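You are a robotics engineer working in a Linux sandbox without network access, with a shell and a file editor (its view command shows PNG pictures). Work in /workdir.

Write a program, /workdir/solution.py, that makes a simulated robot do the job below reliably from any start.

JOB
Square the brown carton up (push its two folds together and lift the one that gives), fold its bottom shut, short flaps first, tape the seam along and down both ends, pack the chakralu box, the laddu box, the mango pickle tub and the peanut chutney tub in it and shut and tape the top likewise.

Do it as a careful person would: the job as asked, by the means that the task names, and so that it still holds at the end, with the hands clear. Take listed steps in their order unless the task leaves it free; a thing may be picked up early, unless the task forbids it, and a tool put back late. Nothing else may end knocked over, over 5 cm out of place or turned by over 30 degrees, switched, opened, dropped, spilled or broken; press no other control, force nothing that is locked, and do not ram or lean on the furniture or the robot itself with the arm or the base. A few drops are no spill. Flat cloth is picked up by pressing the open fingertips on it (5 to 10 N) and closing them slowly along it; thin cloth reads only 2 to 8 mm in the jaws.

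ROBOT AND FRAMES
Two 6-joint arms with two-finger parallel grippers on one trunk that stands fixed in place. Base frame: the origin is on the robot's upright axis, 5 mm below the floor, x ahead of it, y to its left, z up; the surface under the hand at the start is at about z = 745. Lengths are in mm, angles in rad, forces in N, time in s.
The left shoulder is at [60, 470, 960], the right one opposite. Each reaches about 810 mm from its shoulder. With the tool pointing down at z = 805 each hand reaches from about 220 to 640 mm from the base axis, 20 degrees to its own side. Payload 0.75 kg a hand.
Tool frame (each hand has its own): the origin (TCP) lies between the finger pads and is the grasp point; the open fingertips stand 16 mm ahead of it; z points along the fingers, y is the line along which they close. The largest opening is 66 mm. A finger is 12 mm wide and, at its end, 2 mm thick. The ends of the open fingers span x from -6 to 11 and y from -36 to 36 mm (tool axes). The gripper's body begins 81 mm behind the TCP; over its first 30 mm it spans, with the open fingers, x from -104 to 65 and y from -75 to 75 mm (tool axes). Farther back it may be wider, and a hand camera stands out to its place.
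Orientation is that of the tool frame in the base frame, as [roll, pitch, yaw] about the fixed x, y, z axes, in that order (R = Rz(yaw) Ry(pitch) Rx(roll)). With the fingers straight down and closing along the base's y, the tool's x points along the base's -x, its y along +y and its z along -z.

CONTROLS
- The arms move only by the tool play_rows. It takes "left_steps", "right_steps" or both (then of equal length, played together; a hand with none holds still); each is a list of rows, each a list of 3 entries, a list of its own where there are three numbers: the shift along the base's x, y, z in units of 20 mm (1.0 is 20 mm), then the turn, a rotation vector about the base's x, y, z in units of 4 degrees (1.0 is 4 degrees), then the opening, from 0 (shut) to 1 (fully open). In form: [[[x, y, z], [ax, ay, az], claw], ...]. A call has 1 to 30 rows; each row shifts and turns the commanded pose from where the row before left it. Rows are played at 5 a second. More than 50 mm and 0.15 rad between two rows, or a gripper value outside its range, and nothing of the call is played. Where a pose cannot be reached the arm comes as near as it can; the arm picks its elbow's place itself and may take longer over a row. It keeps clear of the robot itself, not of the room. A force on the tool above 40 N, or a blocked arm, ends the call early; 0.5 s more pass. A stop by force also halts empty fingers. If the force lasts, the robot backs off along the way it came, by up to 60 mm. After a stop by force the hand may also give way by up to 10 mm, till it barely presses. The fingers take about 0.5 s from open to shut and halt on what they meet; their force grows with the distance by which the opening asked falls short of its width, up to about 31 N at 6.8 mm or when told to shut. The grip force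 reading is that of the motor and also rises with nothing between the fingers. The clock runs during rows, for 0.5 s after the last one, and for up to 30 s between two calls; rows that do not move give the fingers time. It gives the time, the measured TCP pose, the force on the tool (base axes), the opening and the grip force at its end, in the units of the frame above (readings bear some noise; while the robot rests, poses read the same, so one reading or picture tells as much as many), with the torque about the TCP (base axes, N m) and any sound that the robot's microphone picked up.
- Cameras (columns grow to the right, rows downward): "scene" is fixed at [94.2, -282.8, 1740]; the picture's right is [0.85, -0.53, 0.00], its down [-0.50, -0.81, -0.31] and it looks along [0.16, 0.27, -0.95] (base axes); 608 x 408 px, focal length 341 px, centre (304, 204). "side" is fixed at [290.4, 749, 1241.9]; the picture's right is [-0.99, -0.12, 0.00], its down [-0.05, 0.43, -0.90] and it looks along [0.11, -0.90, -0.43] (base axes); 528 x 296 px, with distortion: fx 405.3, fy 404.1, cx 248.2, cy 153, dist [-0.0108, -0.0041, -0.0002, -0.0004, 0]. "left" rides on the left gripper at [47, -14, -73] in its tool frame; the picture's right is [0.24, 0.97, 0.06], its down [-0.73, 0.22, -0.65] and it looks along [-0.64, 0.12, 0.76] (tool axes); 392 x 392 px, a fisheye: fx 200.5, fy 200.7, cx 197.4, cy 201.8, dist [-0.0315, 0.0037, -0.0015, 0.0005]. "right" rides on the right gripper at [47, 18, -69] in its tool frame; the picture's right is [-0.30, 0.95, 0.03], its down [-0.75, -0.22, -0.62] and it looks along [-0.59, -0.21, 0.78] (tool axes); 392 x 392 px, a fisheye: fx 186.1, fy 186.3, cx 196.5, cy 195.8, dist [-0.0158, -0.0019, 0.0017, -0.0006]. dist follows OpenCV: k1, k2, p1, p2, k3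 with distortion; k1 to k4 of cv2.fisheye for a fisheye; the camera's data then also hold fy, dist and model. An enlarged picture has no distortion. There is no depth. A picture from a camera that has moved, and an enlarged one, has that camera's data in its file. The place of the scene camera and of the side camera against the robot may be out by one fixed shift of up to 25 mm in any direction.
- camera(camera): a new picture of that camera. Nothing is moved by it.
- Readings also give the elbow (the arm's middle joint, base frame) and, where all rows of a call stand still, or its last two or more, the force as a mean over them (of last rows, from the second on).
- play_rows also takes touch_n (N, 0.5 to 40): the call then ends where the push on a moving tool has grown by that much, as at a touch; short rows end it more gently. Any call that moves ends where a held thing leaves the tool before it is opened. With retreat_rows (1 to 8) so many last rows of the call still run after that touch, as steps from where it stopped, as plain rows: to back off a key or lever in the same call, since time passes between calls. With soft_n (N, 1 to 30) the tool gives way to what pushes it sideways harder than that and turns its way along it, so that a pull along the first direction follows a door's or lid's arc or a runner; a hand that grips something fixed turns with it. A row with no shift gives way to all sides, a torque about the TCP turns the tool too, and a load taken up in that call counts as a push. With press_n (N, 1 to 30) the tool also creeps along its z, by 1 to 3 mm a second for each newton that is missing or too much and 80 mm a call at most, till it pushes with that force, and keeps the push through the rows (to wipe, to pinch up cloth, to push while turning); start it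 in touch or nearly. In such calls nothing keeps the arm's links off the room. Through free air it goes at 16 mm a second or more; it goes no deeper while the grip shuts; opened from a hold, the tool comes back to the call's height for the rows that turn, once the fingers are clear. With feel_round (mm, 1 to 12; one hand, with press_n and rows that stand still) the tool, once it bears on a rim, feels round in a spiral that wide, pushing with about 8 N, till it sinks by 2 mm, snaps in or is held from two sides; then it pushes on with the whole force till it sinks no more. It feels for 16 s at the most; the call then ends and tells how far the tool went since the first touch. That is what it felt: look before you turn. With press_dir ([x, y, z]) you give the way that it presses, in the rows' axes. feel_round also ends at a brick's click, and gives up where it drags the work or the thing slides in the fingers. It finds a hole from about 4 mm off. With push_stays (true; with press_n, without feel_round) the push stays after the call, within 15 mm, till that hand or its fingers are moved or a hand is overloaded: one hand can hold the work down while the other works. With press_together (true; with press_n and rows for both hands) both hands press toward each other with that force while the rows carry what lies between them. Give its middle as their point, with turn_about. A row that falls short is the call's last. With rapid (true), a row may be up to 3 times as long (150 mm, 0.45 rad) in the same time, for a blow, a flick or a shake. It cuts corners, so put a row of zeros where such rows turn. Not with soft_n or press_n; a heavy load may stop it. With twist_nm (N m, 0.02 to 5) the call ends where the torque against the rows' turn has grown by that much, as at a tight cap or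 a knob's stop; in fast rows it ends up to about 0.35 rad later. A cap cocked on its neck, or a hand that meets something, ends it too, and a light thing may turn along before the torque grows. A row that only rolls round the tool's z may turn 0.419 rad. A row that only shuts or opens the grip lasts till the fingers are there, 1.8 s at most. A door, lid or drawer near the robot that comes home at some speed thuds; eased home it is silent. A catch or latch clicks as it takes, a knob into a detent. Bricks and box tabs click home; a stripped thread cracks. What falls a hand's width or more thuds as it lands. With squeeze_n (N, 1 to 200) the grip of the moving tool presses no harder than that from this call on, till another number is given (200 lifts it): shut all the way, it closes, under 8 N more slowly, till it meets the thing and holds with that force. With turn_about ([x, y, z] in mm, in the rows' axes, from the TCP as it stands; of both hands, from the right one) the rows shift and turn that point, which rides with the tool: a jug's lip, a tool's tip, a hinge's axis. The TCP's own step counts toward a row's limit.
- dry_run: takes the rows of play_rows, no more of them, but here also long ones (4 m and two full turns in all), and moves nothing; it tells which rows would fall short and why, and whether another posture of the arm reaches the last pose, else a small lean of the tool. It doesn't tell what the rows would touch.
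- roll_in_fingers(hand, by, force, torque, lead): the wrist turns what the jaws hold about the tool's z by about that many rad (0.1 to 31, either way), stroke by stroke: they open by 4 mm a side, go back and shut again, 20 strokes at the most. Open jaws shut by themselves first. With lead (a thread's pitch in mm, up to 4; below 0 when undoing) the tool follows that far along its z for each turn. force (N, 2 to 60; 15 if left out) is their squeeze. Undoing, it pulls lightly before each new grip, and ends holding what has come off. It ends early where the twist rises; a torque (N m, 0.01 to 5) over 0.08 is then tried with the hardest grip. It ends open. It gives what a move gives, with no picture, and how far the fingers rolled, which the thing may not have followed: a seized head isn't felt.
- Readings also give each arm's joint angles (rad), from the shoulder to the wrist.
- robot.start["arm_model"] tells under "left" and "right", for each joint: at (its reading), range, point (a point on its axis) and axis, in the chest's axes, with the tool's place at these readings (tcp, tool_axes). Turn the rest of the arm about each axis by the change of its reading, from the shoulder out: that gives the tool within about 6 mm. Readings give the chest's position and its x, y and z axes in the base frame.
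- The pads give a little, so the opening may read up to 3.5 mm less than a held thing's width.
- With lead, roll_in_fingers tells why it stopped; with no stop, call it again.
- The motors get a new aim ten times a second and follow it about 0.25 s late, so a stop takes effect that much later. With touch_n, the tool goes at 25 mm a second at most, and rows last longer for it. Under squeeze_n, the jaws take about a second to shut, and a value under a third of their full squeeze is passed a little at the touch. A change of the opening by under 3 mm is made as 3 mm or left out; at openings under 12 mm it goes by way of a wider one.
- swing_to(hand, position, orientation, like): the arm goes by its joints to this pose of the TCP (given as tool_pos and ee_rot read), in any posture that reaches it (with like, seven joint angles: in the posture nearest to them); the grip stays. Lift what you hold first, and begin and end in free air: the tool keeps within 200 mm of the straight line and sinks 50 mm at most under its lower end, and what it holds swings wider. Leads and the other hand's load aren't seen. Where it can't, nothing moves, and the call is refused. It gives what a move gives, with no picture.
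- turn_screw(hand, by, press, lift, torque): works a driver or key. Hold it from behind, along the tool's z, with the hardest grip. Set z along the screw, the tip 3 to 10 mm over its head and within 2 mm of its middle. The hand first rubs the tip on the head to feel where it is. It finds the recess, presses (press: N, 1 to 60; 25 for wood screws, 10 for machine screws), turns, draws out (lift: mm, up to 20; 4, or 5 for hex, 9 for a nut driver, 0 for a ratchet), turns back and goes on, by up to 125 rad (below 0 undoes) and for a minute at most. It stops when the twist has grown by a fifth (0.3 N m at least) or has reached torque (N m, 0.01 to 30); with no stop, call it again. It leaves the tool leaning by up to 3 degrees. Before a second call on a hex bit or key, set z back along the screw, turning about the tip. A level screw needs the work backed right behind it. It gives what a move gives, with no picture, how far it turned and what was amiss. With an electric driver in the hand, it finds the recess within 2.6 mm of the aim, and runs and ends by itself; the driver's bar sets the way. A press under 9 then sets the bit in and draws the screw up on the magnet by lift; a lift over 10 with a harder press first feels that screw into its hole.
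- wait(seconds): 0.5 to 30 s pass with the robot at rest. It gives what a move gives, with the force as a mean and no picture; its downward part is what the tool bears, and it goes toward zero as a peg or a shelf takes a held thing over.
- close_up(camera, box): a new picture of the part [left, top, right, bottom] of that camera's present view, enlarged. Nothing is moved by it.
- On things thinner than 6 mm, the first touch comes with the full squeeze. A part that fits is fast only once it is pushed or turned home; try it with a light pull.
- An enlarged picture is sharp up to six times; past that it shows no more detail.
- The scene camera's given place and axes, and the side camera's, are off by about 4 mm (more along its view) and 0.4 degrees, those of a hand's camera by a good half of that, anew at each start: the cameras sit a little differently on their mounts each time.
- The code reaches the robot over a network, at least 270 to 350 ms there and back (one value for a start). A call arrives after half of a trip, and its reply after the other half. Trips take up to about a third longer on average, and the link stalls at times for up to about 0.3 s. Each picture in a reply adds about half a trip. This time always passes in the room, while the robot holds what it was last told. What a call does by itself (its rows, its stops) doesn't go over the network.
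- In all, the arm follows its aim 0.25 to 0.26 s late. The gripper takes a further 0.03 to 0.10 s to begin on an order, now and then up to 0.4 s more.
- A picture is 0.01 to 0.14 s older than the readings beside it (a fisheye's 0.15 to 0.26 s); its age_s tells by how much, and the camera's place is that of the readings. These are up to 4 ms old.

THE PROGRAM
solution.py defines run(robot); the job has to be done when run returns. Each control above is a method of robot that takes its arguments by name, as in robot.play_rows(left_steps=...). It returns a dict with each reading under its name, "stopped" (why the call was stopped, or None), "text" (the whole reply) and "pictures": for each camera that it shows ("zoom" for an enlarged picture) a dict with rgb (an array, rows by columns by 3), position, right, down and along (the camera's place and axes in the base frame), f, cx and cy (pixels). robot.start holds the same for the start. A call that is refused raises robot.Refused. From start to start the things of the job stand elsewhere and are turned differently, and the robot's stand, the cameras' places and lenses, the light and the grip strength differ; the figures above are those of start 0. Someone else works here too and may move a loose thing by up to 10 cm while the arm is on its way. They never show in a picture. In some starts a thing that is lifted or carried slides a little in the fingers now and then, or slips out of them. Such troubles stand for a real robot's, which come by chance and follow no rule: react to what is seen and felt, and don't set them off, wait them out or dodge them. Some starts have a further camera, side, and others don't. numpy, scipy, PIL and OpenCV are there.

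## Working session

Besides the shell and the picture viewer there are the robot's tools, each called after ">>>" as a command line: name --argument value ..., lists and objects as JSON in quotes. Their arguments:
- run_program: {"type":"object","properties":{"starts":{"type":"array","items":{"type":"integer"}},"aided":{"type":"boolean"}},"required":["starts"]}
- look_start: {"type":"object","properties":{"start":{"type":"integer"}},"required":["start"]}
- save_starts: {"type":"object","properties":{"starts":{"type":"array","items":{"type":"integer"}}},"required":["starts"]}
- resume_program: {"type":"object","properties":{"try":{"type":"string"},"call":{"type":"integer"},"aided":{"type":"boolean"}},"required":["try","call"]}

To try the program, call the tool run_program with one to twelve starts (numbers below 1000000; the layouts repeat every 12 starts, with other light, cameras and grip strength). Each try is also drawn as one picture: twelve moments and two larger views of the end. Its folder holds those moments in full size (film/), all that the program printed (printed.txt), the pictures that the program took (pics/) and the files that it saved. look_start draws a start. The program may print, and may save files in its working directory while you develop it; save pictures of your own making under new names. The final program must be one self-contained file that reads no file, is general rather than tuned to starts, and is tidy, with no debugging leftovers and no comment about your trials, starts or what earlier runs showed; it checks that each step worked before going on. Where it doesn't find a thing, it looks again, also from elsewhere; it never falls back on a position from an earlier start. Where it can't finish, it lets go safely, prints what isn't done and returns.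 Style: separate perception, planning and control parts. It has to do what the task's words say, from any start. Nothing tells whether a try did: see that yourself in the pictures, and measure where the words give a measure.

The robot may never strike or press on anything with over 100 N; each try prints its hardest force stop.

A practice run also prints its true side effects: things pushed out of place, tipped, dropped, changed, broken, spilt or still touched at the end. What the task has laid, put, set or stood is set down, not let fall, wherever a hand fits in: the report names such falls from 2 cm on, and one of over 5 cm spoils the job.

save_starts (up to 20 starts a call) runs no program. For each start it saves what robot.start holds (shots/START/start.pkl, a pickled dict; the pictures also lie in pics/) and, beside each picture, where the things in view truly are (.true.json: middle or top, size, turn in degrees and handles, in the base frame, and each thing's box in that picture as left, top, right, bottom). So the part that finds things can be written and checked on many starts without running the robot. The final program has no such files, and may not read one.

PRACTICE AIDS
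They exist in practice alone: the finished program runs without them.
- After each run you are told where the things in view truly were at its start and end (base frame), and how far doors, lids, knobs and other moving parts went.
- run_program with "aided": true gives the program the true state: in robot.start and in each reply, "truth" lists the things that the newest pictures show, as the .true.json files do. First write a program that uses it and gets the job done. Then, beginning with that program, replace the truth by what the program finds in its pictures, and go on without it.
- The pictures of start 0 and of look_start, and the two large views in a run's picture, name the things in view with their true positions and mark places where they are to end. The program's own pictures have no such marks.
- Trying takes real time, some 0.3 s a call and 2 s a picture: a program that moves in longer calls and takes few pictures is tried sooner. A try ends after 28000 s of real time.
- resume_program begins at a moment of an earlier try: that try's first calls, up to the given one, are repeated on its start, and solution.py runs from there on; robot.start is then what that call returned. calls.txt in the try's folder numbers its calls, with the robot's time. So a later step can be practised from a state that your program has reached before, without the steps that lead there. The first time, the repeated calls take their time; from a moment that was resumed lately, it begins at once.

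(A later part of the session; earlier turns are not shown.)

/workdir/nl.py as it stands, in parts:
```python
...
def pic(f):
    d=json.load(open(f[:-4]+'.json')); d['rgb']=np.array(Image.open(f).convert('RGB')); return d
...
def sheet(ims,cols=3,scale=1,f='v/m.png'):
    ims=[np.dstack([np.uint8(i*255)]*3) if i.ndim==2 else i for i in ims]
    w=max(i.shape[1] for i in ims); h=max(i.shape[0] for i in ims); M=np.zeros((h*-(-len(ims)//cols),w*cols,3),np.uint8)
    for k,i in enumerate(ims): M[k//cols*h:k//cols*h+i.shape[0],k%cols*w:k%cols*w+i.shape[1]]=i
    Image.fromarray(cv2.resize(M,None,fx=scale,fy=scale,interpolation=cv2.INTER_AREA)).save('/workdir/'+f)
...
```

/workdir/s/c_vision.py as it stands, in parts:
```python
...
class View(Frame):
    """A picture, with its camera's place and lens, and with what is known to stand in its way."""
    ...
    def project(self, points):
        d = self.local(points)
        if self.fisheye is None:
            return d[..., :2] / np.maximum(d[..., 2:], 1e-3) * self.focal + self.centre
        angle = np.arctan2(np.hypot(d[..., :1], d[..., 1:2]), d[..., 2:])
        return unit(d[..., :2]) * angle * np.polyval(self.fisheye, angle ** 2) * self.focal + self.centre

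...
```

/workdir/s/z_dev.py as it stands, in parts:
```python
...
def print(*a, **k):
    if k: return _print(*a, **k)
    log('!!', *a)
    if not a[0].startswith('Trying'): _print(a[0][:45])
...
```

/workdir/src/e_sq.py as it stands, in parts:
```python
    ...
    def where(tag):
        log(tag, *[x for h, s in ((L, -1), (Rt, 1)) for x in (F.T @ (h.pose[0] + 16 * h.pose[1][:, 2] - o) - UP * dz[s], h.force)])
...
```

View /workdir/runs/103_start76/film.png

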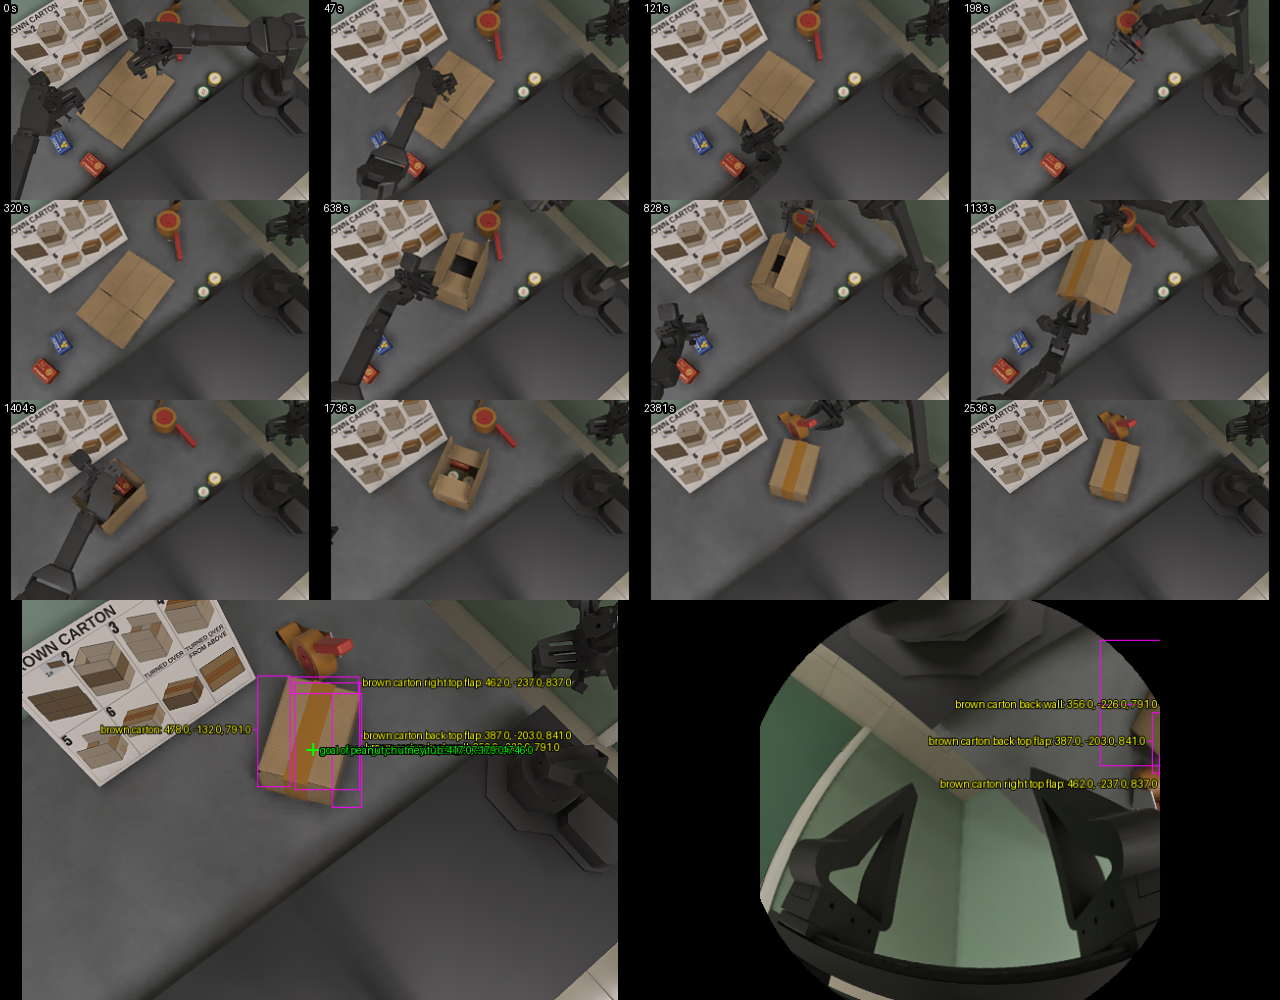

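View /workdir/runs/103_start79/film.png

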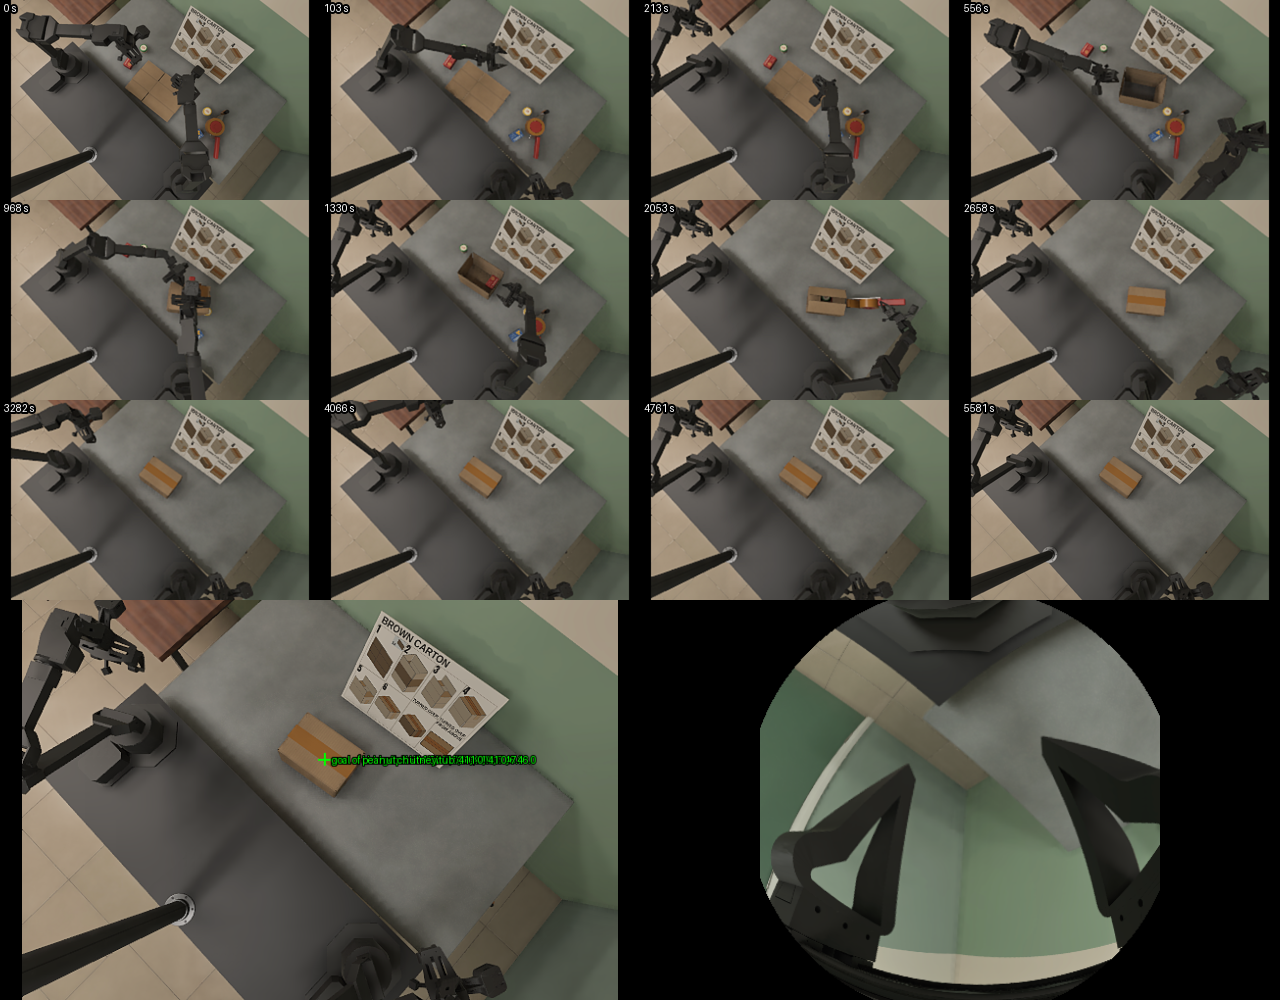

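```bash
cd /workdir && sed -n '/^class Good/,/^class Arm/p' s/b_models.py && cat s/d_eyes.py
```

```text
class Good(Thing):
    """A box, whose x runs along its length, or a tub, which is known by its coloured lid."""
    MASS, WEIGHT, SQUEEZE = vec(0, 0, 0), 1.2, 10
    step, spread = 9, (5, 5, 5, 0.02)

    def __init__(self, colour, size):
        super().__init__(np.zeros(3), np.eye(3))
        self.colour, self.size, self.is_tub = colour, vec(*size), size[0] == size[1]
        self.grain, self.period = (3.0, 0) if self.is_tub else (4.0, 180)

    def fills(self, opening):
        """Whether shut jaws that read this opening hold it."""
        return -10 < opening - self.size[1] < 7

    def shape(self):
        if self.is_tub:
            return Boxes(cylinder(UP * (self.size[2] / 2 - 5), self.size[0] / 2, 5)).placed(self)
        return self.solid()

    def solid(self):
        half = self.size / 2
        return Boxes(cylinder(np.zeros(3), half[0], half[2], 4) if self.is_tub else block(np.zeros(3), half)).placed(self)

    def balls(self):
        return np.array([(*self.point(X * end * (self.size[0] - self.size[1]) / 2), 34) for end in (-1, 1)])

    def varied(self, values):
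        x, y, turn, growth = values
        return self.moved((x, y, growth * self.size[2] / 2), 0 if self.is_tub else turn).but(size=self.size * (1 + growth))


GOODS = {'chakralu box': Good('red', (86, 55.5, 38.5)), 'laddu box': Good('blue', (81, 53, 36.5)),
         'mango pickle tub': Good('green', (54.5, 54.5, 39)), 'peanut chutney tub': Good('yellow', (54.5, 54.5, 39))}


class Gun(Thing):
    """The tape gun. Its x points to its nose, its z up as it lies. After a slip it may rest on its back, its roller or its face."""
    colour = 'warm'
    RESTS = [np.eye(3), rot(Y, -21.5) @ rot(X, -90), rot(Y, -7) @ rot(X, 90), rot(X, 180)]
    ROLLER, ROLL, MASS = vec(141.5, -50.5, 2), vec(36, 10, 1), vec(20, 0, -3)
    ROLLER_RADIUS, WEIGHT, SQUEEZE = 12.0, 2.5, 200
    HANDLE, TAPE = block((-88, -17, 0), (64, 9.8, 14)), block((109, -14, 1), (55, 0.5, 24), -62.4)

    @staticmethod
    def fills(opening):
        return opening > 11

    def shape(self):
        tape = self.TAPE if abs(self.axes[2, 2]) < 0.5 else []  # seen edge-on while the gun lies
        return Boxes(self.HANDLE + tape + cylinder(self.ROLL, 53.6, 25, 12)).placed(self)

    def solid(self):
        return Boxes(self.HANDLE + cylinder(self.ROLL, 54, 29, 4) + block((118, -36, 0), (42, 18, 29), -32)).placed(self)

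    def is_told_by(self, marks):
        """Its round roll alone does not tell which way it points."""
        return (marks[:, 0] == 0).sum() >= 14

    def balls(self):
        handle = [(x, -17, 0, 19) for x in (-140, -115, -90, -65, -40)]
        roll = [(*(self.ROLL + rot(UP, a) @ X * 28), 33) for a in range(0, 360, 60)]
        nose = [(x, y, z, r) for x, y, r in ((141.5, -50.5, 13), (122, -38, 16), (100, -26, 20)) for z in (-16, 0, 16)]
        balls = np.array(handle + roll + nose)
        return np.column_stack([self.point(balls[:, :3]), balls[:, 3]])

    def rested(self, table):
        rims = (self.ROLLER, self.ROLLER_RADIUS, 29), (self.ROLL, 54, 26), ((-143, -17, 0), 10, 14)
        feet = [(x + r * cos(a), y + r * sin(a), side * z) for (x, y, _), r, z in rims for a in range(0, 360, 20) for side in (-1, 1)]
        return self.moved(UP * (table - self.point(feet)[:, 2].min()))


class Leaflet(Thing):
    """The leaflet that leans behind the work. Its origin is the middle of its lower edge."""
    colour, grain, step, period = 'white', 7.0, 3, 54
    SHADES = 1.0, 0.6, 0.3

    def shape(self):
        axes = rot(X, 57)
        return Boxes([(axes @ vec(0, 148.5, 1), axes, (210, 148.5, 1))]).placed(self)


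class Arm:
class Eyes:
    """Takes pictures, and keeps the room's things where these show them."""
    TILES = [vec(x, y, TABLE) for y in (-400, 0, 400) for x in (640, 330)]

    def __init__(self, robot, room):
        self.robot, self.room, self.offsets = robot, room, np.zeros(6)
        views = {camera: View(picture) for camera, picture in robot.start['pictures'].items() if camera != 'side'}
        table = np.array([(x, y, TABLE) for x in range(320, 640, 15) for y in range(-500, 450, 15)])
        self.scene, self.greys = views['scene'], {camera: view.grey(table) for camera, view in views.items()}

    def arms(self, laden=True):
        return np.vstack([hand.arm.balls(hand.joints, hand.width, hand.held.balls() + (0, 0, 0, 14) if laden and hand.held else ())[0]
                          for hand in self.room.hands])

    def overhead(self, points, margin):
        """An enlarged view of the scene camera that takes in the points and so many mm round them."""
        scene = nudged(self.scene, self.offsets)
        pixels, margins = scene.project(points), margin * scene.focal / scene.local(points)[:, 2:]
        low = np.clip((pixels - margins).min(0), 0, scene.size - 40)
        box = np.r_[low, np.clip((pixels + margins).max(0), low + 40, scene.size)].round().astype(int).tolist()
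        view = View(self.robot.close_up(camera='scene', box=box)['pictures']['zoom'], self.greys['scene'])
        return nudged(view, self.offsets).but(balls=self.arms())

    def around(self, things, margin=20):
        return self.overhead(np.vstack([thing.rim() for thing in things]), margin)

    def from_hand(self, hand):
        view, camera = View(self.robot.camera(camera=hand.name)['pictures'][hand.name], self.greys[hand.name]), hand.calibration.camera(hand.joints)
        return view.but(origin=camera.origin, axes=camera.axes, balls=self.arms())

    def screened(self, view, name):
        return view.but(screens=list(self.room.solids(name, 'table').values()))

    def locate(self, name, tries, reach, span, sure=0.55):
        """Seeks a thing so far from, and so much turned against, the guess of each (view, guess).
        Tells whether it was found, with so large a share of its outline."""
        best, surest = None, sure
        for view, guess in ((view, shaded) for view, guess in tries for shaded in guess.shadings()):
            view = self.screened(view, name)
            guess = search(view, guess.turnings(span), reach)
            values, ((found, sought),) = fit(lambda values: (guess.varied(values), [view]), guess.spread)
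            thing = guess.varied(values)
            if found / (sought + 10) > surest and thing.is_told_by(view.edges(thing, thing.shape().marks(thing.grain), 2).marks):
                best, surest = thing, found / (sought + 10)
        if best:
            self.room.things[name] = best
        return best is not None

    def find(self, name, *guesses):
        """Looks for a thing where it is guessed to be, then farther round."""
        for reach, span, sure in ((40, 12, 0.55), (150, 180, 0.78)):
            view = self.around(guesses, reach + 15)
            if self.locate(name, [(view, guess) for guess in guesses], reach, span, sure):
                return True
        return False

    def find_leaflet(self, table):
        """Looks for the leaflet behind the work. It matters only as something to keep clear of."""
        guess = Leaflet((690, 0, table), rot(UP, -90))
        self.locate('leaflet', [(self.overhead(vec(720, 0, 850)[None], 420), guess)], 280, 180, sure=0.35)

    def scan(self, name, guesses, tiles):
        """Looks for a thing in each (middle, view) of the tiles."""
        tries = [(view, guess.moved((middle - guess.origin) * (1, 1, 0))) for middle, view in tiles for guess in guesses]
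        return self.locate(name, tries, 260, 180)

    def tiles(self):
        return [(middle, self.overhead(middle[None], 300)) for middle in self.TILES]

    def moved_things(self):
        """The names of the things that no longer seem to be where they were."""
        things = {name: thing for name, thing in self.room.things.items() if not isinstance(thing, Leaflet)}
        view, names = self.around(things.values()), []
        for name, thing in things.items():
            sights = (self.screened(view, name).edges(shaded, thing.shape().marks(thing.grain), 2) for shaded in thing.shadings())
            if all(len(edges.marks) < 0.6 * (edges.sought - 12) for edges in sights):
                names.append(name)
        return names

    def flap_angles(self, *flaps):
        """For each of these flaps of the carton, the angle at which its free edges show best."""
        carton, angles = self.room.things['carton'], range(-12, 101, 2)
        view = self.around([carton], 40)
        light = np.log(cv2.GaussianBlur(view.rgb.sum(-1), (0, 0), 0.7) + 0.15)
        rough = np.clip(cv2.morphologyEx(light, cv2.MORPH_GRADIENT, np.ones((3, 3))) / 0.3, 0, 1)

        def shows(flap, angle):
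            marks = [(flap, 0, u, 1, 0) for u in np.linspace(-1, 1, 31)] + [(flap, 1, u, r, 0) for u in (-1, 1) for r in np.linspace(-0.4, 0.9, 6)]
            shape = carton.folded(flap, angle).shape()
            points = shape.at(np.array(marks))
            seen = view.sees(points) & (shape.hit(view.origin, points - view.origin) > 0.991)
            return view.sample(rough, view.project(points)[None])[0, seen].sum() / (seen.sum() + 6)

        return [max(angles, key=lambda angle: shows(flap, angle)) for flap in flaps]

    def taped(self, view, places):
        """Whether the view shows tape at all these places of the carton's middle line: it is more orange than the card beside it."""
        points = self.room.things['carton'].point(np.array(places) + np.multiply.outer((-10, 10, -45, 45), Y)[:, None])
        red, _, blue = np.moveaxis(view.sample(cv2.blur(view.rgb, (5, 5)), view.project(points)), -1, 0) + 1e-3
        orange = (red - blue) * red / blue
        seen = view.sees(points.reshape(-1, 3)).reshape(4, -1)
        if seen[:2].any(0).mean() < 0.6 or not seen[2:].any():
            raise Failed('the tape could not be seen')
        return bool((orange[:2][seen[:2]] > 1.5 * np.median(orange[2:][seen[2:]])).all())

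    def held_gun(self, hand):
        """The gun as it now sits in the fingers, told in the tool's frame."""
        def seated(values):
            return nudged(BASE, values + (0, 0, 0, 0, pivot, 0)).outer(gun)

        tool, view, best, surest = hand.tool, self.from_hand(hand).but(balls=self.arms(laden=False)), None, 0.3
        for pivot, gun in itertools.product((0, 8, -8, 16, -16, 26, -26, 38, -38), hand.held.shadings()):
            values, ((found, sought),) = fit(lambda values: (tool.outer(seated(values)), [view]), (3, 1, 3, 0.5, 8, 1), (24, 12, 6, 3))
            if found / (sought + 1) > surest:
                best, surest = seated(values), found / (sought + 1)
            if surest > 0.6:
                break
        if best is None:
            raise Failed('the tape gun was not seen in the fingers')
        return best
```

```bash
cd /workdir && cat s/g_control.py && cat tc.py
```

```text
# ======================================================================= control

class Hand:
    """One arm with its gripper: what is read of it, what it aims at, and the pose that the robot was last told."""
    FRICTION = np.radians([0.17, 0.48, 0.42, 0.16, 0.29, 0.18])
    FRICTION_PER_NM = np.radians([0.0, 0.093, 0.0, 0.1, 0.0, 0.0])
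    SAG_PER_NM = np.radians([0.0, 0.175, 0.125, 0.52, 0.25, 0.9])
    GIVE_PER_NM = np.radians([0.45, 0.55, 0.42, 1.7, 0.9, 3.0])

    def __init__(self, name, side, start):
        self.name, self.side, self.nominal = name, side, Arm(side)
        self.read(start)
        camera = View(start['pictures'][name])
        self.calibration = Calibration(side, self.reading.inner(Frame(camera.origin, camera.axes)))
        self.aim, self.grip, self.held, self.weight = self.joints, min(1.0, self.width / OPENING), None, 0.0
        self.told, self.slack, self.bias = self.reading, np.zeros(6), np.zeros(6)

    def read(self, reply):
        self.reading = Frame(reply[self.name + '_tool_pos'], Rotation.from_euler('xyz', reply[self.name + '_ee_rot']).as_matrix())
        self.width, self.force = reply[self.name + '_gripper_width'], vec(*reply[self.name + '_ft_force'])
        coarse = np.delete(reply[self.name + '_joint angles'], 2)
        fine = self.nominal.posture(self.reading, coarse)
        self.joints = fine if fine is not None and np.abs(fine - coarse).max() < 0.01 else coarse

    @property
    def arm(self):
        return self.calibration.arm

    @property
    def tool(self):
        return self.arm.tool(self.joints)

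    @property
    def goal(self):
        tool = self.arm.tool(self.aim)
        return Pose(tool.origin, tool.axes, self.grip)

    @property
    def has_lost_hold(self):
        return not self.held.fills(self.width)

    def balls(self, postures=None):
        postures = self.joints if postures is None else postures
        return self.arm.balls(postures, self.width, self.held.balls()) if self.held else self.arm.balls(postures, self.grip * OPENING)

    def solve(self, pose, near):
        q = self.arm.posture(pose, near)
        return None if q is None or self.arm.margin(q) < 0.03 else q

    def reach(self, pose, near):
        q = self.solve(pose, near)
        if q is None:
            raise Failed(f'a pose is out of reach of the {self.name} hand')
        return q

    def braced(self, pose, near):
        """The pose to aim at, so that the soft arm stands at the given one while its push acts."""
        q = pose.push and self.solve(pose, near)
        if q is None:
            return pose
        tool = self.arm.tool(q - self.GIVE_PER_NM * self.arm.torques(q, pose.point(pose.push[0]), pose.axes @ pose.push[1]))
        return Pose(tool.origin, tool.axes, pose.grip)

    def command(self, q):
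        """Aims at a posture. What the robot is to be told makes up for the joints' sag and friction."""
        self.slack = np.clip(self.slack + (q - self.aim) / math.radians(0.12), -1, 1)
        self.aim, own = q, self.arm.own_torques(q)
        load = self.arm.torques(q, self.goal.point(self.held.point(self.held.MASS)), -UP * self.weight) if self.held else 0.0
        friction = self.FRICTION + self.FRICTION_PER_NM * np.abs(own + load)
        self.told = self.nominal.tool(q + friction * self.slack - self.SAG_PER_NM * own - self.GIVE_PER_NM * load - self.bias)


class Rig:
    """Moves the two arms."""
    PARKED = np.radians([-30, -50, 140, 0, 80, 0])
    ROWS, BENT = 30, 0.05

    def __init__(self, robot):
        self.robot, self.heard = robot, ''
        self.hands = [Hand('left', 1, robot.start), Hand('right', -1, robot.start)]
        self.room = Room(self.hands)

    def call(self, control, moving, **arguments):
        """Makes one call and takes its readings. Fails if the moving hands were stopped."""
        try:
            reply = getattr(self.robot, control)(**arguments)
        except self.robot.Refused as refusal:
            reply = dict(self.robot.wait(seconds=0.5), stopped=str(refusal))
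        self.heard += reply.get('heard') or ''
        for hand in self.hands:
            hand.read(reply)
        if reply['stopped'] or 'out of reach' in reply['text'] or any(np.abs(hand.joints - hand.aim).max() > 0.6 for hand in moving):
            for hand in moving:
                hand.told, hand.aim = hand.reading, hand.joints
            raise Failed(reply['stopped'] or 'an arm did not get where it was sent')

    def wait(self, seconds=0.5):
        self.call('wait', [], seconds=seconds)

    def play(self, paths, **options):
        """Plays a list of (posture, grip) for each hand, five a second."""
        count, rows = max(map(len, paths.values())), {hand: [] for hand in paths}
        size = math.ceil(count / math.ceil(count / (self.ROWS - 4)))
        for k in range(count):
            before = {hand: hand.told for hand in paths}
            for hand, path in paths.items():
                q, hand.grip = path[min(k, len(path) - 1)]
                hand.command(q)
            parts = max(before[hand].strides(hand.told, 48, 8.3) for hand in paths)
            for hand in paths:
                shift, turn = hand.told.origin - before[hand].origin, np.degrees(rotvec(hand.told.axes @ before[hand].axes.T))
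                rows[hand] += [[(shift / 20 / parts).tolist(), (turn / 4 / parts).tolist(), float(hand.grip)]] * parts
            if len(rows[hand]) >= size or k == count - 1:
                self.call('play_rows', paths, **{hand.name + '_steps': rows[hand] for hand in paths}, **options)
                rows = {hand: [] for hand in paths}

    def trace(self, poses, speed, turn=30):
        """Takes each hand straight through its list of poses, all in step, at up to so many mm and degrees a second."""
        paths, last = {hand: [(hand.aim, hand.grip)] for hand in poses}, {hand: hand.goal for hand in poses}
        for k in range(max(map(len, poses.values()))):
            ends = {hand: hand.braced(own[min(k, len(own) - 1)], paths[hand][-1][0]) for hand, own in poses.items()}
            strides = max(last[hand].strides(end, speed / 5, turn / 5) for hand, end in ends.items())
            for hand, path in paths.items():
                for pose in last[hand].towards(ends[hand], strides):
                    path.append((hand.reach(pose, path[-1][0]), pose.grip))
            last = ends
        self.play({hand: path[1:] for hand, path in paths.items()})

    def perform(self, ways, phase, speed, turn=30):
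        self.trace({way.hand: way.poses(phase) for way in ways if phase in way.phases}, speed, turn)

    def arrive(self, ways, phase, speed, within):
        """Performs a phase in free air, and again with a corrected aim till the tools end within so many mm of their poses."""
        starts = {way: way.hand.goal for way in ways}
        self.perform(ways, phase, speed)
        for _ in range(2):
            ways = [way for way in ways if math.dist(way.hand.tool.origin, way.hand.goal.origin) > within]
            for way in ways:
                way.hand.bias = way.hand.bias + np.clip(way.hand.joints - way.hand.aim, -0.03, 0.03)
            if ways:
                self.trace({way.hand: [starts[way]] * 2 + way.poses(phase) for way in ways}, speed)

    def feel(self, steps):
        """Moves each hand on by its step, again and again, till something holds it back."""
        def lag_and_push(hand):
            return np.array([hand.goal.origin - hand.tool.origin, -hand.force]) @ unit(steps[hand])

        free = {hand: lag_and_push(hand) for hand in steps}
        for _ in range(15):
            for hand in free:  # aimed directly, since over such short steps the joints' friction does not change sides
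                hand.aim = hand.reach(hand.goal.moved(steps[hand]), hand.aim)
            self.play({hand: [(hand.aim, hand.grip)] for hand in free})
            free = {hand: free[hand] for hand in free if (lag_and_push(hand) < free[hand] + (4.5, 11)).all()}
            if not free:
                break

    def jaws(self, hand, grip, **options):
        self.play({hand: [(hand.aim, grip)] * 3}, **options)

    def swing(self, hand, q):
        """Goes by the joints, as is needed to pass a straight wrist. It also sets the robot's own commanded pose anew."""
        hand.command(q)
        position, orientation = hand.told.origin.tolist(), Rotation.from_matrix(hand.told.axes).as_euler('xyz').tolist()
        self.call('swing_to', [hand], hand=hand.name, position=position, orientation=orientation, like=np.insert(q, 2, 0).tolist())

    def travel(self, hand, goal, grip=None):
        """Takes one arm to a posture by a free way. Its jaws are set while it is parked."""
        if grip not in (None, hand.grip):
            self.park(hand)
            hand.grip = grip
        if np.abs(hand.aim - goal).max() < 1e-6:
            return
        hand.bias, corners, path = np.zeros(6), np.array([hand.aim] + self.room.route(hand, goal)), []
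        for leg in [corners] if hand.held else map(np.array, zip(corners, corners[1:])):
            marks = np.r_[0, np.degrees(np.abs(np.diff(leg, axis=0)) * vec(1.8, 1.8, 1.4, 1, 1, 1)).max(1).cumsum()]
            strides = math.ceil(marks[-1] / (4 if hand.held else 6))
            shares = np.cumsum([0.3, 0.65] + [1] * strides + [0.65, 0.3] if hand.held else [1] * strides + [0.5])
            path += list(np.transpose([np.interp(shares / shares[-1] * marks[-1], marks, joint) for joint in leg.T]))
        rows = []
        for q in path:
            if q[4] * (rows[-1][0] if rows else hand.aim)[4] < 0:
                before, after = (np.r_[q[:4], math.copysign(self.BENT, side * q[4]), q[5]] for side in (-1, 1))
                self.play({hand: rows + [(before, hand.grip)]})
                self.swing(hand, after)
                rows = []
            rows.append((np.r_[q[:4], math.copysign(max(abs(q[4]), self.BENT), q[4]), q[5]], hand.grip))
        self.play({hand: rows})

    def begin(self, ways):
        for way in ways:
            self.travel(way.hand, way.path[0], way.poses('ready')[0].grip)

    def park(self, *hands):
        """Takes the arms out of the scene camera's view."""
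        for hand in hands or sorted(self.hands, key=lambda hand: -hand.tool.origin[2]):
            self.travel(hand, self.PARKED)

    def back_off(self, hand):
        self.play({hand: [(q, hand.grip) for q in self.room.escape(hand)]})
        self.swing(hand, hand.aim)
# tc.py A B [RUN] : per call joints + true carton
from nl import *
a,b=int(sys.argv[1]),int(sys.argv[2]); run=glob.glob(f'runs/{sys.argv[3]}*')[0] if len(sys.argv)>3 else lastrun(); last={}
for n,name,kw,r in calls(run):
    if a<=n<=b and 'left_tool_pos' in r:
        T={t['name'].replace('brown carton ',''):t for t in r.get('truth') or []}; c=true_carton(T); out=[]
        for h in('left','right'):
            q=np.degrees(np.delete(r[h+'_joint angles'],2)).round().astype(int)
            if h not in last or np.abs(q-last[h]).max()>0: out+=[h[0],len(kw.get(h+'_steps',[])),q.tolist(),np.round(r[h+'_tool_pos']).astype(int).tolist(),'F%.0f'%np.linalg.norm(r[h+'_ft_force']),'w%.0f'%r[h+'_gripper_width']]
            last[h]=q
        print(n,name[:5],*out,*(['| c',c.origin.round().astype(int).tolist(),round(c.yaw),c.roll,'sk',round(c.skew)] if c else []),r.get('heard') or '')
```

```bash
cd /workdir && cat nl.py; cat > t40.py <<'E'
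import sys,pickle,glob,numpy as np
np.set_printoptions(precision=0,suppress=True,linewidth=200)
def calls(run):
    f=open(glob.glob(f'/workdir/runs/{run}*')[0]+'/calls.pkl','rb')
    while True:
        try: yield pickle.load(f)
        except EOFError: return
run,a,b=sys.argv[1],int(sys.argv[2]),int(sys.argv[3])
for n,name,kw,r in calls(run):
    if a<=n<=b and 't' in r:
        g=[t for t in r.get('truth') or [] if 'gun' in t['name']]
        print(n,name,len(kw.get('right_steps',[])),'t',r['t'],np.array(r['right_tool_pos']),np.degrees(r['right_joint angles']),'w',r['right_gripper_width'],'f',r['right_grasp_force'],[(t['centre'],t['yaw'],t.get('tilt'),t.get('handles')) for t in g])
E
python3 t40.py 103_start76 768 786 | cut -c1-230; python3 t40.py 103_start79 771 789 | cut -c1-230
```

```text
# offline helpers on the new code base
import sys; sys.tracebacklimit=4
import sys, json, pickle, glob, os, time
for _f in sorted(glob.glob('/workdir/s/[a-h]_*.py')): exec(compile(open(_f).read(), _f, 'exec'))
from PIL import Image
np.set_printoptions(precision=1,suppress=True,linewidth=200)
def log(*a): pass
def pic(f):
    d=json.load(open(f[:-4]+'.json')); d['rgb']=np.array(Image.open(f).convert('RGB')); return d
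def calls(run):
    out=[]
    with open(run+'/calls.pkl','rb') as f:
        while True:
            try: out.append(pickle.load(f))
            except EOFError: break
    return out
def truths(i):
    T={}
    for f in glob.glob(f'/workdir/shots/{i}/pics/*.true.json'):
        for t in json.load(open(f))['things']: T[t['name'].replace('brown carton ','')]=t
    for c in calls(f'/workdir/runs/073_start{i}'):
        for t in c[3].get('truth') or []: T[t['name'].replace('brown carton ','')]=t
    return T
PANELS=[f'{s} bottom flap' for s in('front','right','back','left')]+['brown carton','right wall','back wall','left wall']+[f'{s} top flap' for s in('front','right','back','left')]
def flat_truth(T):
    c=Carton((400,0,750),rot(UP,-90)@rot(X,90),2); k=[i for i,n in enumerate(PANELS) if n in T]; b=np.array([T[PANELS[i]]['centre'] for i in k])
    x=least_squares(lambda x:(c.moved(x[:3],x[3]).shape().centres[k]-b).ravel(),np.zeros(4)).x
    return c.moved(x[:3],x[3])
def draw(view,*things,gain=90):
    im=np.clip(view.rgb*gain,0,255).astype(np.uint8).copy()
    for t in things:
        s=t.shape(); m=s.marks(t.grain/2); p=s.at(m); p=p[s.hit(view.origin,p-view.origin)>0.999]
        for u,ok in zip(view.project(p),view.sees(p)):
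            if (u>=0).all() and (u<view.size).all(): im[int(u[1]),int(u[0])]=(0,255,255) if ok else (255,0,255)
    return im
def sheet(ims,cols=3,scale=1,f='v/m.png'):
    ims=[np.dstack([np.uint8(i*255)]*3) if i.ndim==2 else i for i in ims]
    w=max(i.shape[1] for i in ims); h=max(i.shape[0] for i in ims); M=np.zeros((h*-(-len(ims)//cols),w*cols,3),np.uint8)
    for k,i in enumerate(ims): M[k//cols*h:k//cols*h+i.shape[0],k%cols*w:k%cols*w+i.shape[1]]=i
    Image.fromarray(cv2.resize(M,None,fx=scale,fy=scale,interpolation=cv2.INTER_AREA)).save('/workdir/'+f)
def lastrun(k=1): return sorted(glob.glob('/workdir/runs/*'),key=os.path.getmtime)[-k]
GRID=np.array([(x,y,740.) for x in range(320,640,15) for y in range(-500,450,15)])
def readq(r,h):
    A=Arm(1 if h=='left' else -1); q=np.delete(np.array(r[h+'_joint angles'],float),2)
    return A.posture(Frame(r[h+'_tool_pos'],Rotation.from_euler('xyz',r[h+'_ee_rot']).as_matrix()),q)
def pictures(run):
    "(call number, camera, picture, last readings, last truth) of each picture that the program took"
    fs=[f for f in sorted(glob.glob(run+'/pics/*.png'),key=lambda f:int(os.path.basename(f).split('_')[0])) if '/000_' not in f]; out=[]; C=calls(run)
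    if not os.path.exists(run+'/pics/000_scene.png'): fs=fs[len(C[0][3]['pictures']):]
    for n,name,kw,r in C:
        if 'left_tool_pos' in r: last=r
        if name in('camera','close_up'):
            p=dict(next(iter(r['pictures'].values())),file=fs[len(out)]); out.append((n,kw['camera'],p,last,{t['name'].replace('brown carton ',''):t for t in r.get('truth') or []}))
    return out
_G={}
def view_of(p,cam='scene'):
    f=os.path.dirname(p['file'])+f'/000_{cam}.png'
    if not os.path.exists(f): f=f'/workdir/runs/073_start11/pics/000_{cam}.png'
    if f not in _G: _G[f]=View(pic(f)).grey(GRID)
    return View(dict(p,rgb=np.array(Image.open(p['file']).convert('RGB'))),_G[f])
def true_carton(T,up=UP):
    S=('front','right','back','left'); sk=[T[k]['now'] for k in('left wall','right wall') if k in T]+[180-T[k]['now'] for k in('back wall',) if k in T]
    k=[i for i,n in enumerate(PANELS) if n in T]
    if not sk or len(k)<4: return None
    c=Carton((0,0,0),np.eye(3),sk[0]); c.flaps=np.array([[T.get(f'{s} {e} flap',{}).get('now',0) for s in S] for e in('bottom','top')],float)
    P=c.shape().centres[k]; Q=np.array([T[PANELS[i]]['centre'] for i in k],float)
    F=Rotation.align_vectors(Q-Q.mean(0),P-P.mean(0))[0].as_matrix(); c=c.but(origin=Q.mean(0)-F@P.mean(0),axes=F)
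    return c if F[:,2]@up>-0.3 else c.flipped()
768 play_rows 15 t 2128.6 [ 275.   11. 1013.] [ 84.  22.   0.  88. -65.  66.  55.] w 22.9 f 23.7 [([299.0, -25.0, 984.0], -51.0, 91, [[259.0, 25.0, 1054.0]])]
769 play_rows 14 t 2132.3 [ 309.  -33. 1108.] [ 75.   6.   0.  89. -49.  58.  45.] w 22.3 f 23.7 [([328.0, -61.0, 1068.0], -48.0, 91, [[300.0, -28.0, 1153.0]])]
770 play_rows 0 t 2134.1 [ 309.  -32. 1108.] [ 75.   6.   0.  89. -49.  58.  45.] w 22.0 f 24.1 [([328.0, -61.0, 1068.0], -48.0, 91, [[300.0, -28.0, 1153.0]])]
771 play_rows 0 t 2137.6 [ 309.  -32. 1108.] [ 75.   6.   0.  89. -49.  58.  45.] w 22.0 f 23.9 [([328.0, -61.0, 1068.0], -48.0, 91, [[300.0, -28.0, 1153.0]])]
772 swing_to 0 t 2138.8 [ 309.  -32. 1108.] [ 75.   6.   0.  89. -49.  58.  45.] w 22.0 f 23.9 [([328.0, -61.0, 1068.0], -48.0, 91, [[300.0, -28.0, 1153.0]])]
773 play_rows 0 t 2143.9 [ 309.  -32. 1108.] [ 75.   6.   0.  89. -49.  58.  45.] w 22.0 f 23.4 [([328.0, -61.0, 1068.0], -48.0, 91, [[300.0, -28.0, 1153.0]])]
774 play_rows 20 t 2148.9 [ 469. -256. 1078.] [ 34.  -8.   0. 111. -32.  30.  61.] w 22.0 f 23.9 [([467.0, -260.0, 1027.0], 87.0, 91, [[465.0, -273.0, 1121.0]])]
775 play_rows 20 t 2153.8 [ 602. -455. 1038.] [  1.   6.   0. 108.   4.   3.  52.] w 22.0 f 24.0 [([613.0, -431.0, 990.0], 55.0, 90, [[580.0, -479.0, 1065.0]])]
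776 swing_to 0 t 2155.0 [ 610. -460. 1054.] [  1.   6.   0. 108.  13.  -3.  43.] w 22.0 f 24.4 [([626.0, -437.0, 1007.0], 50.0, 95, [[585.0, -483.0, 1079.0]])]
777 play_rows 26 t 2160.4 [ 456. -462.  942.] [ 17.   4.   0. 148.  43. -54.  52.] w 0.0 f 19.5 [([561.0, -314.0, 825.0], 0.0, 90, [[512.0, -314.0, 907.0]])]
778 play_rows 3 t 2161.9 [ 456. -462.  942.] [ 17.   4.   0. 148.  43. -54.  51.] w 46.1 f 0.1 [([561.0, -314.0, 825.0], 0.0, 90, [[512.0, -314.0, 907.0]])]
779 play_rows 3 t 2163.4 [ 456. -462.  942.] [ 17.   4.   0. 148.  43. -54.  51.] w 46.1 f 0.1 [([561.0, -314.0, 825.0], 0.0, 90, [[512.0, -314.0, 907.0]])]
780 play_rows 0 t 2164.5 [ 456. -462.  942.] [ 17.   4.   0. 148.  43. -54.  51.] w 46.1 f 0.0 [([561.0, -314.0, 825.0], 0.0, 90, [[512.0, -314.0, 907.0]])]
781 swing_to 0 t 2165.6 [ 456. -462.  942.] [ 17.   4.   0. 148.  43. -54.  51.] w 46.1 f 0.1 [([561.0, -314.0, 825.0], 0.0, 90, [[512.0, -314.0, 907.0]])]
782 play_rows 1 t 2166.7 [ 456. -462.  942.] [ 17.   4.   0. 148.  43. -54.  51.] w 46.1 f 0.0 [([561.0, -314.0, 825.0], 0.0, 90, [[512.0, -314.0, 907.0]])]
783 swing_to 0 t 2167.8 [ 456. -463.  943.] [ 17.   4.   0. 148.  43. -55.  52.] w 46.1 f 0.0 [([561.0, -314.0, 825.0], 0.0, 90, [[512.0, -314.0, 907.0]])]
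784 play_rows 10 t 2170.7 [ 429. -491.  977.] [ -3. -19.   0. 145.  25.  -3.  29.] w 46.1 f 0.1 [([561.0, -314.0, 825.0], 0.0, 90, [[512.0, -314.0, 907.0]])]
785 swing_to 0 t 2171.9 [ 420. -484.  964.] [ -3. -19.   0. 145.  24.   3.  30.] w 46.1 f 0.1 [([561.0, -314.0, 825.0], 0.0, 90, [[512.0, -314.0, 907.0]])]
786 play_rows 15 t 2175.9 [ 185. -541. 1002.] [-30. -50.   0. 140.  -0.  80.   0.] w 46.1 f 0.0 []
771 play_rows 15 t 2171.6 [ 264.    1. 1005.] [ 85.  21.   0.  92. -66.  66.  60.] w 22.1 f 33.2 [([293.0, -24.0, 979.0], -51.0, 91, [[250.0, 29.0, 1045.0]])]
772 play_rows 15 t 2175.5 [ 299.  -42. 1105.] [ 76.   3.   0.  93. -50.  57.  49.] w 22.1 f 33.1 [([321.0, -60.0, 1064.0], -51.0, 90, [[294.0, -26.0, 1148.0]])]
773 play_rows 0 t 2177.4 [ 300.  -42. 1107.] [ 76.   3.   0.  93. -50.  56.  49.] w 22.1 f 32.6 [([322.0, -60.0, 1066.0], -50.0, 91, [[295.0, -26.0, 1150.0]])]
774 play_rows 0 t 2181.0 [ 300.  -42. 1107.] [ 76.   3.   0.  93. -50.  56.  49.] w 22.1 f 32.7 [([322.0, -60.0, 1066.0], -50.0, 91, [[295.0, -26.0, 1150.0]])]
775 swing_to 0 t 2182.2 [ 300.  -42. 1107.] [ 76.   3.   0.  93. -50.  56.  49.] w 22.1 f 33.0 [([322.0, -60.0, 1066.0], -50.0, 91, [[295.0, -26.0, 1150.0]])]
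776 play_rows 0 t 2187.3 [ 300.  -42. 1107.] [ 76.   3.   0.  93. -50.  56.  49.] w 22.1 f 33.0 [([322.0, -60.0, 1066.0], -50.0, 91, [[294.0, -26.0, 1150.0]])]
777 play_rows 18 t 2191.8 [ 456. -246. 1075.] [ 40.  -9.   0. 116. -55.  29.  30.] w 22.1 f 33.1 [([483.0, -273.0, 1042.0], -55.0, 90, [[446.0, -220.0, 1112.0]])]
778 play_rows 18 t 2196.3 [ 599. -462. 1038.] [  2.   6.   0. 110. -69.   2.  16.] w 22.1 f 32.6 [([627.0, -495.0, 1014.0], -62.0, 86, [[589.0, -425.0, 1065.0]])]
779 swing_to 0 t 2197.7 [ 604. -448. 1048.] [  1.   6.   0. 109. -69.  -3.  16.] w 22.1 f 33.0 [([636.0, -478.0, 1024.0], -55.0, 89, [[591.0, -413.0, 1075.0]])]
780 play_rows 25 t 2203.7 [ 400. -501.  922.] [-40.  19.   0. 134. -97. -82. -46.] w 0.0 f 22.2 []
781 play_rows 3 t 2205.2 [ 400. -501.  922.] [-40.  19.   0. 134. -97. -82. -45.] w 46.2 f 0.1 []
782 play_rows 3 t 2206.7 [ 400. -501.  922.] [-40.  19.   0. 134. -97. -82. -45.] w 46.2 f 0.2 []
783 play_rows 0 t 2207.9 [ 400. -501.  922.] [-40.  19.   0. 134. -97. -82. -45.] w 46.2 f 0.0 []
784 swing_to 0 t 2209.0 [ 400. -501.  922.] [-40.  19.   0. 134. -97. -82. -45.] w 46.2 f 0.1 []
785 play_rows 1 t 2210.1 [ 400. -501.  922.] [-40.  19.   0. 134. -97. -82. -45.] w 46.2 f 0.1 []
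786 swing_to 0 t 2211.2 [ 400. -501.  922.] [-40.  19.   0. 134. -97. -82. -46.] w 46.2 f 0.0 []
787 play_rows 14 t 2214.9 [ 396. -698. 1012.] [-35. -16.   0. 137. -47.  -3. -24.] w 46.2 f 0.1 []
788 swing_to 0 t 2216.1 [ 382. -705. 1001.] [-35. -16.   0. 137. -47.   3. -23.] w 46.2 f 0.1 []
789 play_rows 15 t 2220.0 [ 185. -543. 1000.] [-31. -50.   0. 140.   0.  80.  -1.] w 46.2 f 0.0 []
```

```bash
cd /workdir && cat > t41.py <<'E'
import sys,pickle,glob,numpy as np
np.set_printoptions(precision=0,suppress=True,linewidth=200)
def calls(run):
    f=open(run+'/calls.pkl','rb')
    while True:
        try: yield pickle.load(f)
        except EOFError: return
for run in sorted(glob.glob('runs/08[58]*')+glob.glob('runs/09[137]*')+glob.glob('runs/103*')):
    try: C=list(calls(run))
    except Exception as e: continue
    for i,(n,name,kw,r) in enumerate(C):
        if 'left the tool' in (r.get('stopped') or ''):
            h='right' if 'right hand' in r['stopped'] else 'left'
            p=next(c[3] for c in C[i-1::-1] if 't' in c[3])
            g=lambda r:[(np.array(t['centre']),t['yaw'],t.get('tilt'),np.array(t['handles'][0])-t['centre']) for t in r.get('truth') or [] if 'gun' in t['name']]
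            later=next((g(c[3]) for c in C[i+1:i+60] if g(c[3])),None)
            w=p[h+'_gripper_width']
            print(run[5:],n,h[0],r['stopped'][11:17],'/',len(kw.get(h+'_steps',[])),'w',w,np.array(p[h+'_tool_pos']),'->',np.array(r[h+'_tool_pos']),*(['gun',*(g(p) or [[]])[0],'=>',*(later or [[]])[0]] if w<30 else []))
E
python3 t41.py | cut -c1-250
```

```text
088_start37 138 l row 6  / 6 w 52.3 [382. 283. 775.] -> [383. 283. 832.]
088_start37 736 l row 6  / 6 w 52.3 [439. 361. 775.] -> [441. 361. 827.]
088_start38 483 l row 6  / 6 w 50.5 [450. 353. 779.] -> [452. 353. 832.]
088_start39 145 r row 8  / 13 w 47.3 [ 308. -394.  829.] -> [ 380. -435.  830.]
088_start40 308 r row 10 / 13 w 20.9 [ 626. -332. 1034.] -> [ 622. -370.  985.] gun [ 623. -369.  982.] -98.0 80 [-4. 41. 86.] => [ 559. -321.  788.] 124.0 90 [ 51. -78. -18.]
088_start43 535 r row 15 / 19 w 21.8 [ 616. -602. 1162.] -> [ 645. -461. 1015.] gun [ 623. -529. 1168.] 80.0 84 [-15. -92. -19.] => [ 606. -438.  788.] 88.0 90 [ -3. -93. -18.]
088_start45 404 r row 20 / 24 w 21.8 [ 595. -283. 1062.] -> [ 608. -364.  968.] gun [ 614. -340. 1069.] -57.0 80 [-53.  76.  16.] => [ 561. -360.  784.] 125.0 90 [ 53. -77. -17.]
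091_start36 594 r row 14 / 20 w 21.6 [ 538. -408. 1354.] -> [ 605. -401. 1056.] gun [ 568. -447. 1342.] -41.0 92 [-65.  58.  38.] => [ 513. -515.  772.] 109.0 176 [ 15. -94.  -6.]
091_start37 466 r row 15 / 15 w 21.8 [ 656. -415.  761.] -> [ 601. -440.  831.] gun [ 691. -388.  765.] 23.0 0 [-80. -52.   0.] => [ 629. -410.  765.] 29.0 0 [-73. -60.   0.]
091_start37 1049 r row 15 / 24 w 21.6 [ 608. -418. 1312.] -> [ 648. -416. 1050.] gun [ 616. -389. 1314.] 84.0 82 [ -8. -93. -20.] => [ 555. -372.  785.] 75.0 90 [-24. -90. -17.]
091_start37 1100 r row 16 / 25 w 21.6 [ 632. -404. 1244.] -> [ 636. -408. 1020.] gun [ 659. -438. 1229.] -52.0 85 [-51.  61.  54.] => [ 721. -535.  785.] 118.0 90 [ 43. -83. -17.]
091_start38 481 l row 6  / 6 w 48.0 [476. 212. 774.] -> [476. 212. 828.]
091_start41 924 r row 23 / 23 w 21.8 [-174. -257. 1523.] -> [ -62.  -58. 1228.] gun [-163. -267. 1566.] 93.0 92 [ -5.   5. -95.] => [-146. -116.  884.] 157.0 50 [ 91. -26. -15.]
103_start75 489 r row 6  / 6 w 47.2 [ 305. -485.  774.] -> [ 308. -485.  832.]
103_start76 777 r row 21 / 26 w 22.0 [ 610. -460. 1054.] -> [ 456. -462.  942.] gun [ 626. -437. 1007.] 50.0 95 [-41. -46.  72.] => [ 561. -314.  825.] 0.0 90 [-49.   0.  82.]
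103_start79 780 r row 24 / 25 w 22.1 [ 604. -448. 1048.] -> [ 400. -501.  922.] gun [ 636. -478. 1024.] -55.0 89 [-45.  65.  51.] =>
```

```bash
cd /workdir && cat > t42.py <<'E'
from nl import *
ims=[]
for i in range(12):
    xs,ys=np.meshgrid(np.arange(1000,50,-3.0),np.arange(800,-800,-3.0),indexing='ij'); P=np.stack([xs,ys,np.full(xs.shape,740.)],-1).reshape(-1,3); acc=[]
    for run in glob.glob(f'runs/103_start{72+i}')+glob.glob(f'runs/097_start{60+i}')+glob.glob(f'runs/093_start{48+i}'):
        p=pic(run+'/pics/000_scene.png'); v=View(p); u=v.project(P).reshape(*xs.shape,2).astype(np.float32)
        im=cv2.remap(p['rgb'],u[...,0],u[...,1],cv2.INTER_LINEAR); acc.append(im)
    im=acc[0]
    for a in acc[1:]: im=np.where(im.sum(-1,keepdims=True)<10,a,im)
    im=np.ascontiguousarray(im)
    for y in(-600,-500,-400,0,400,500,600): cv2.line(im,(int((800-y)/3),0),(int((800-y)/3),400),(255,255,0) if abs(y)==500 else (90,160,200),1)
    for x in(300,600): cv2.line(im,(0,int((1000-x)/3)),(600,int((1000-x)/3)),(90,160,200),1)
    cv2.putText(im,str(i),(5,25),0,0.9,(255,255,255),2); ims.append(im)
sheet(ims,3,1)
E
python3 t42.py
```

```text
(no output)
```

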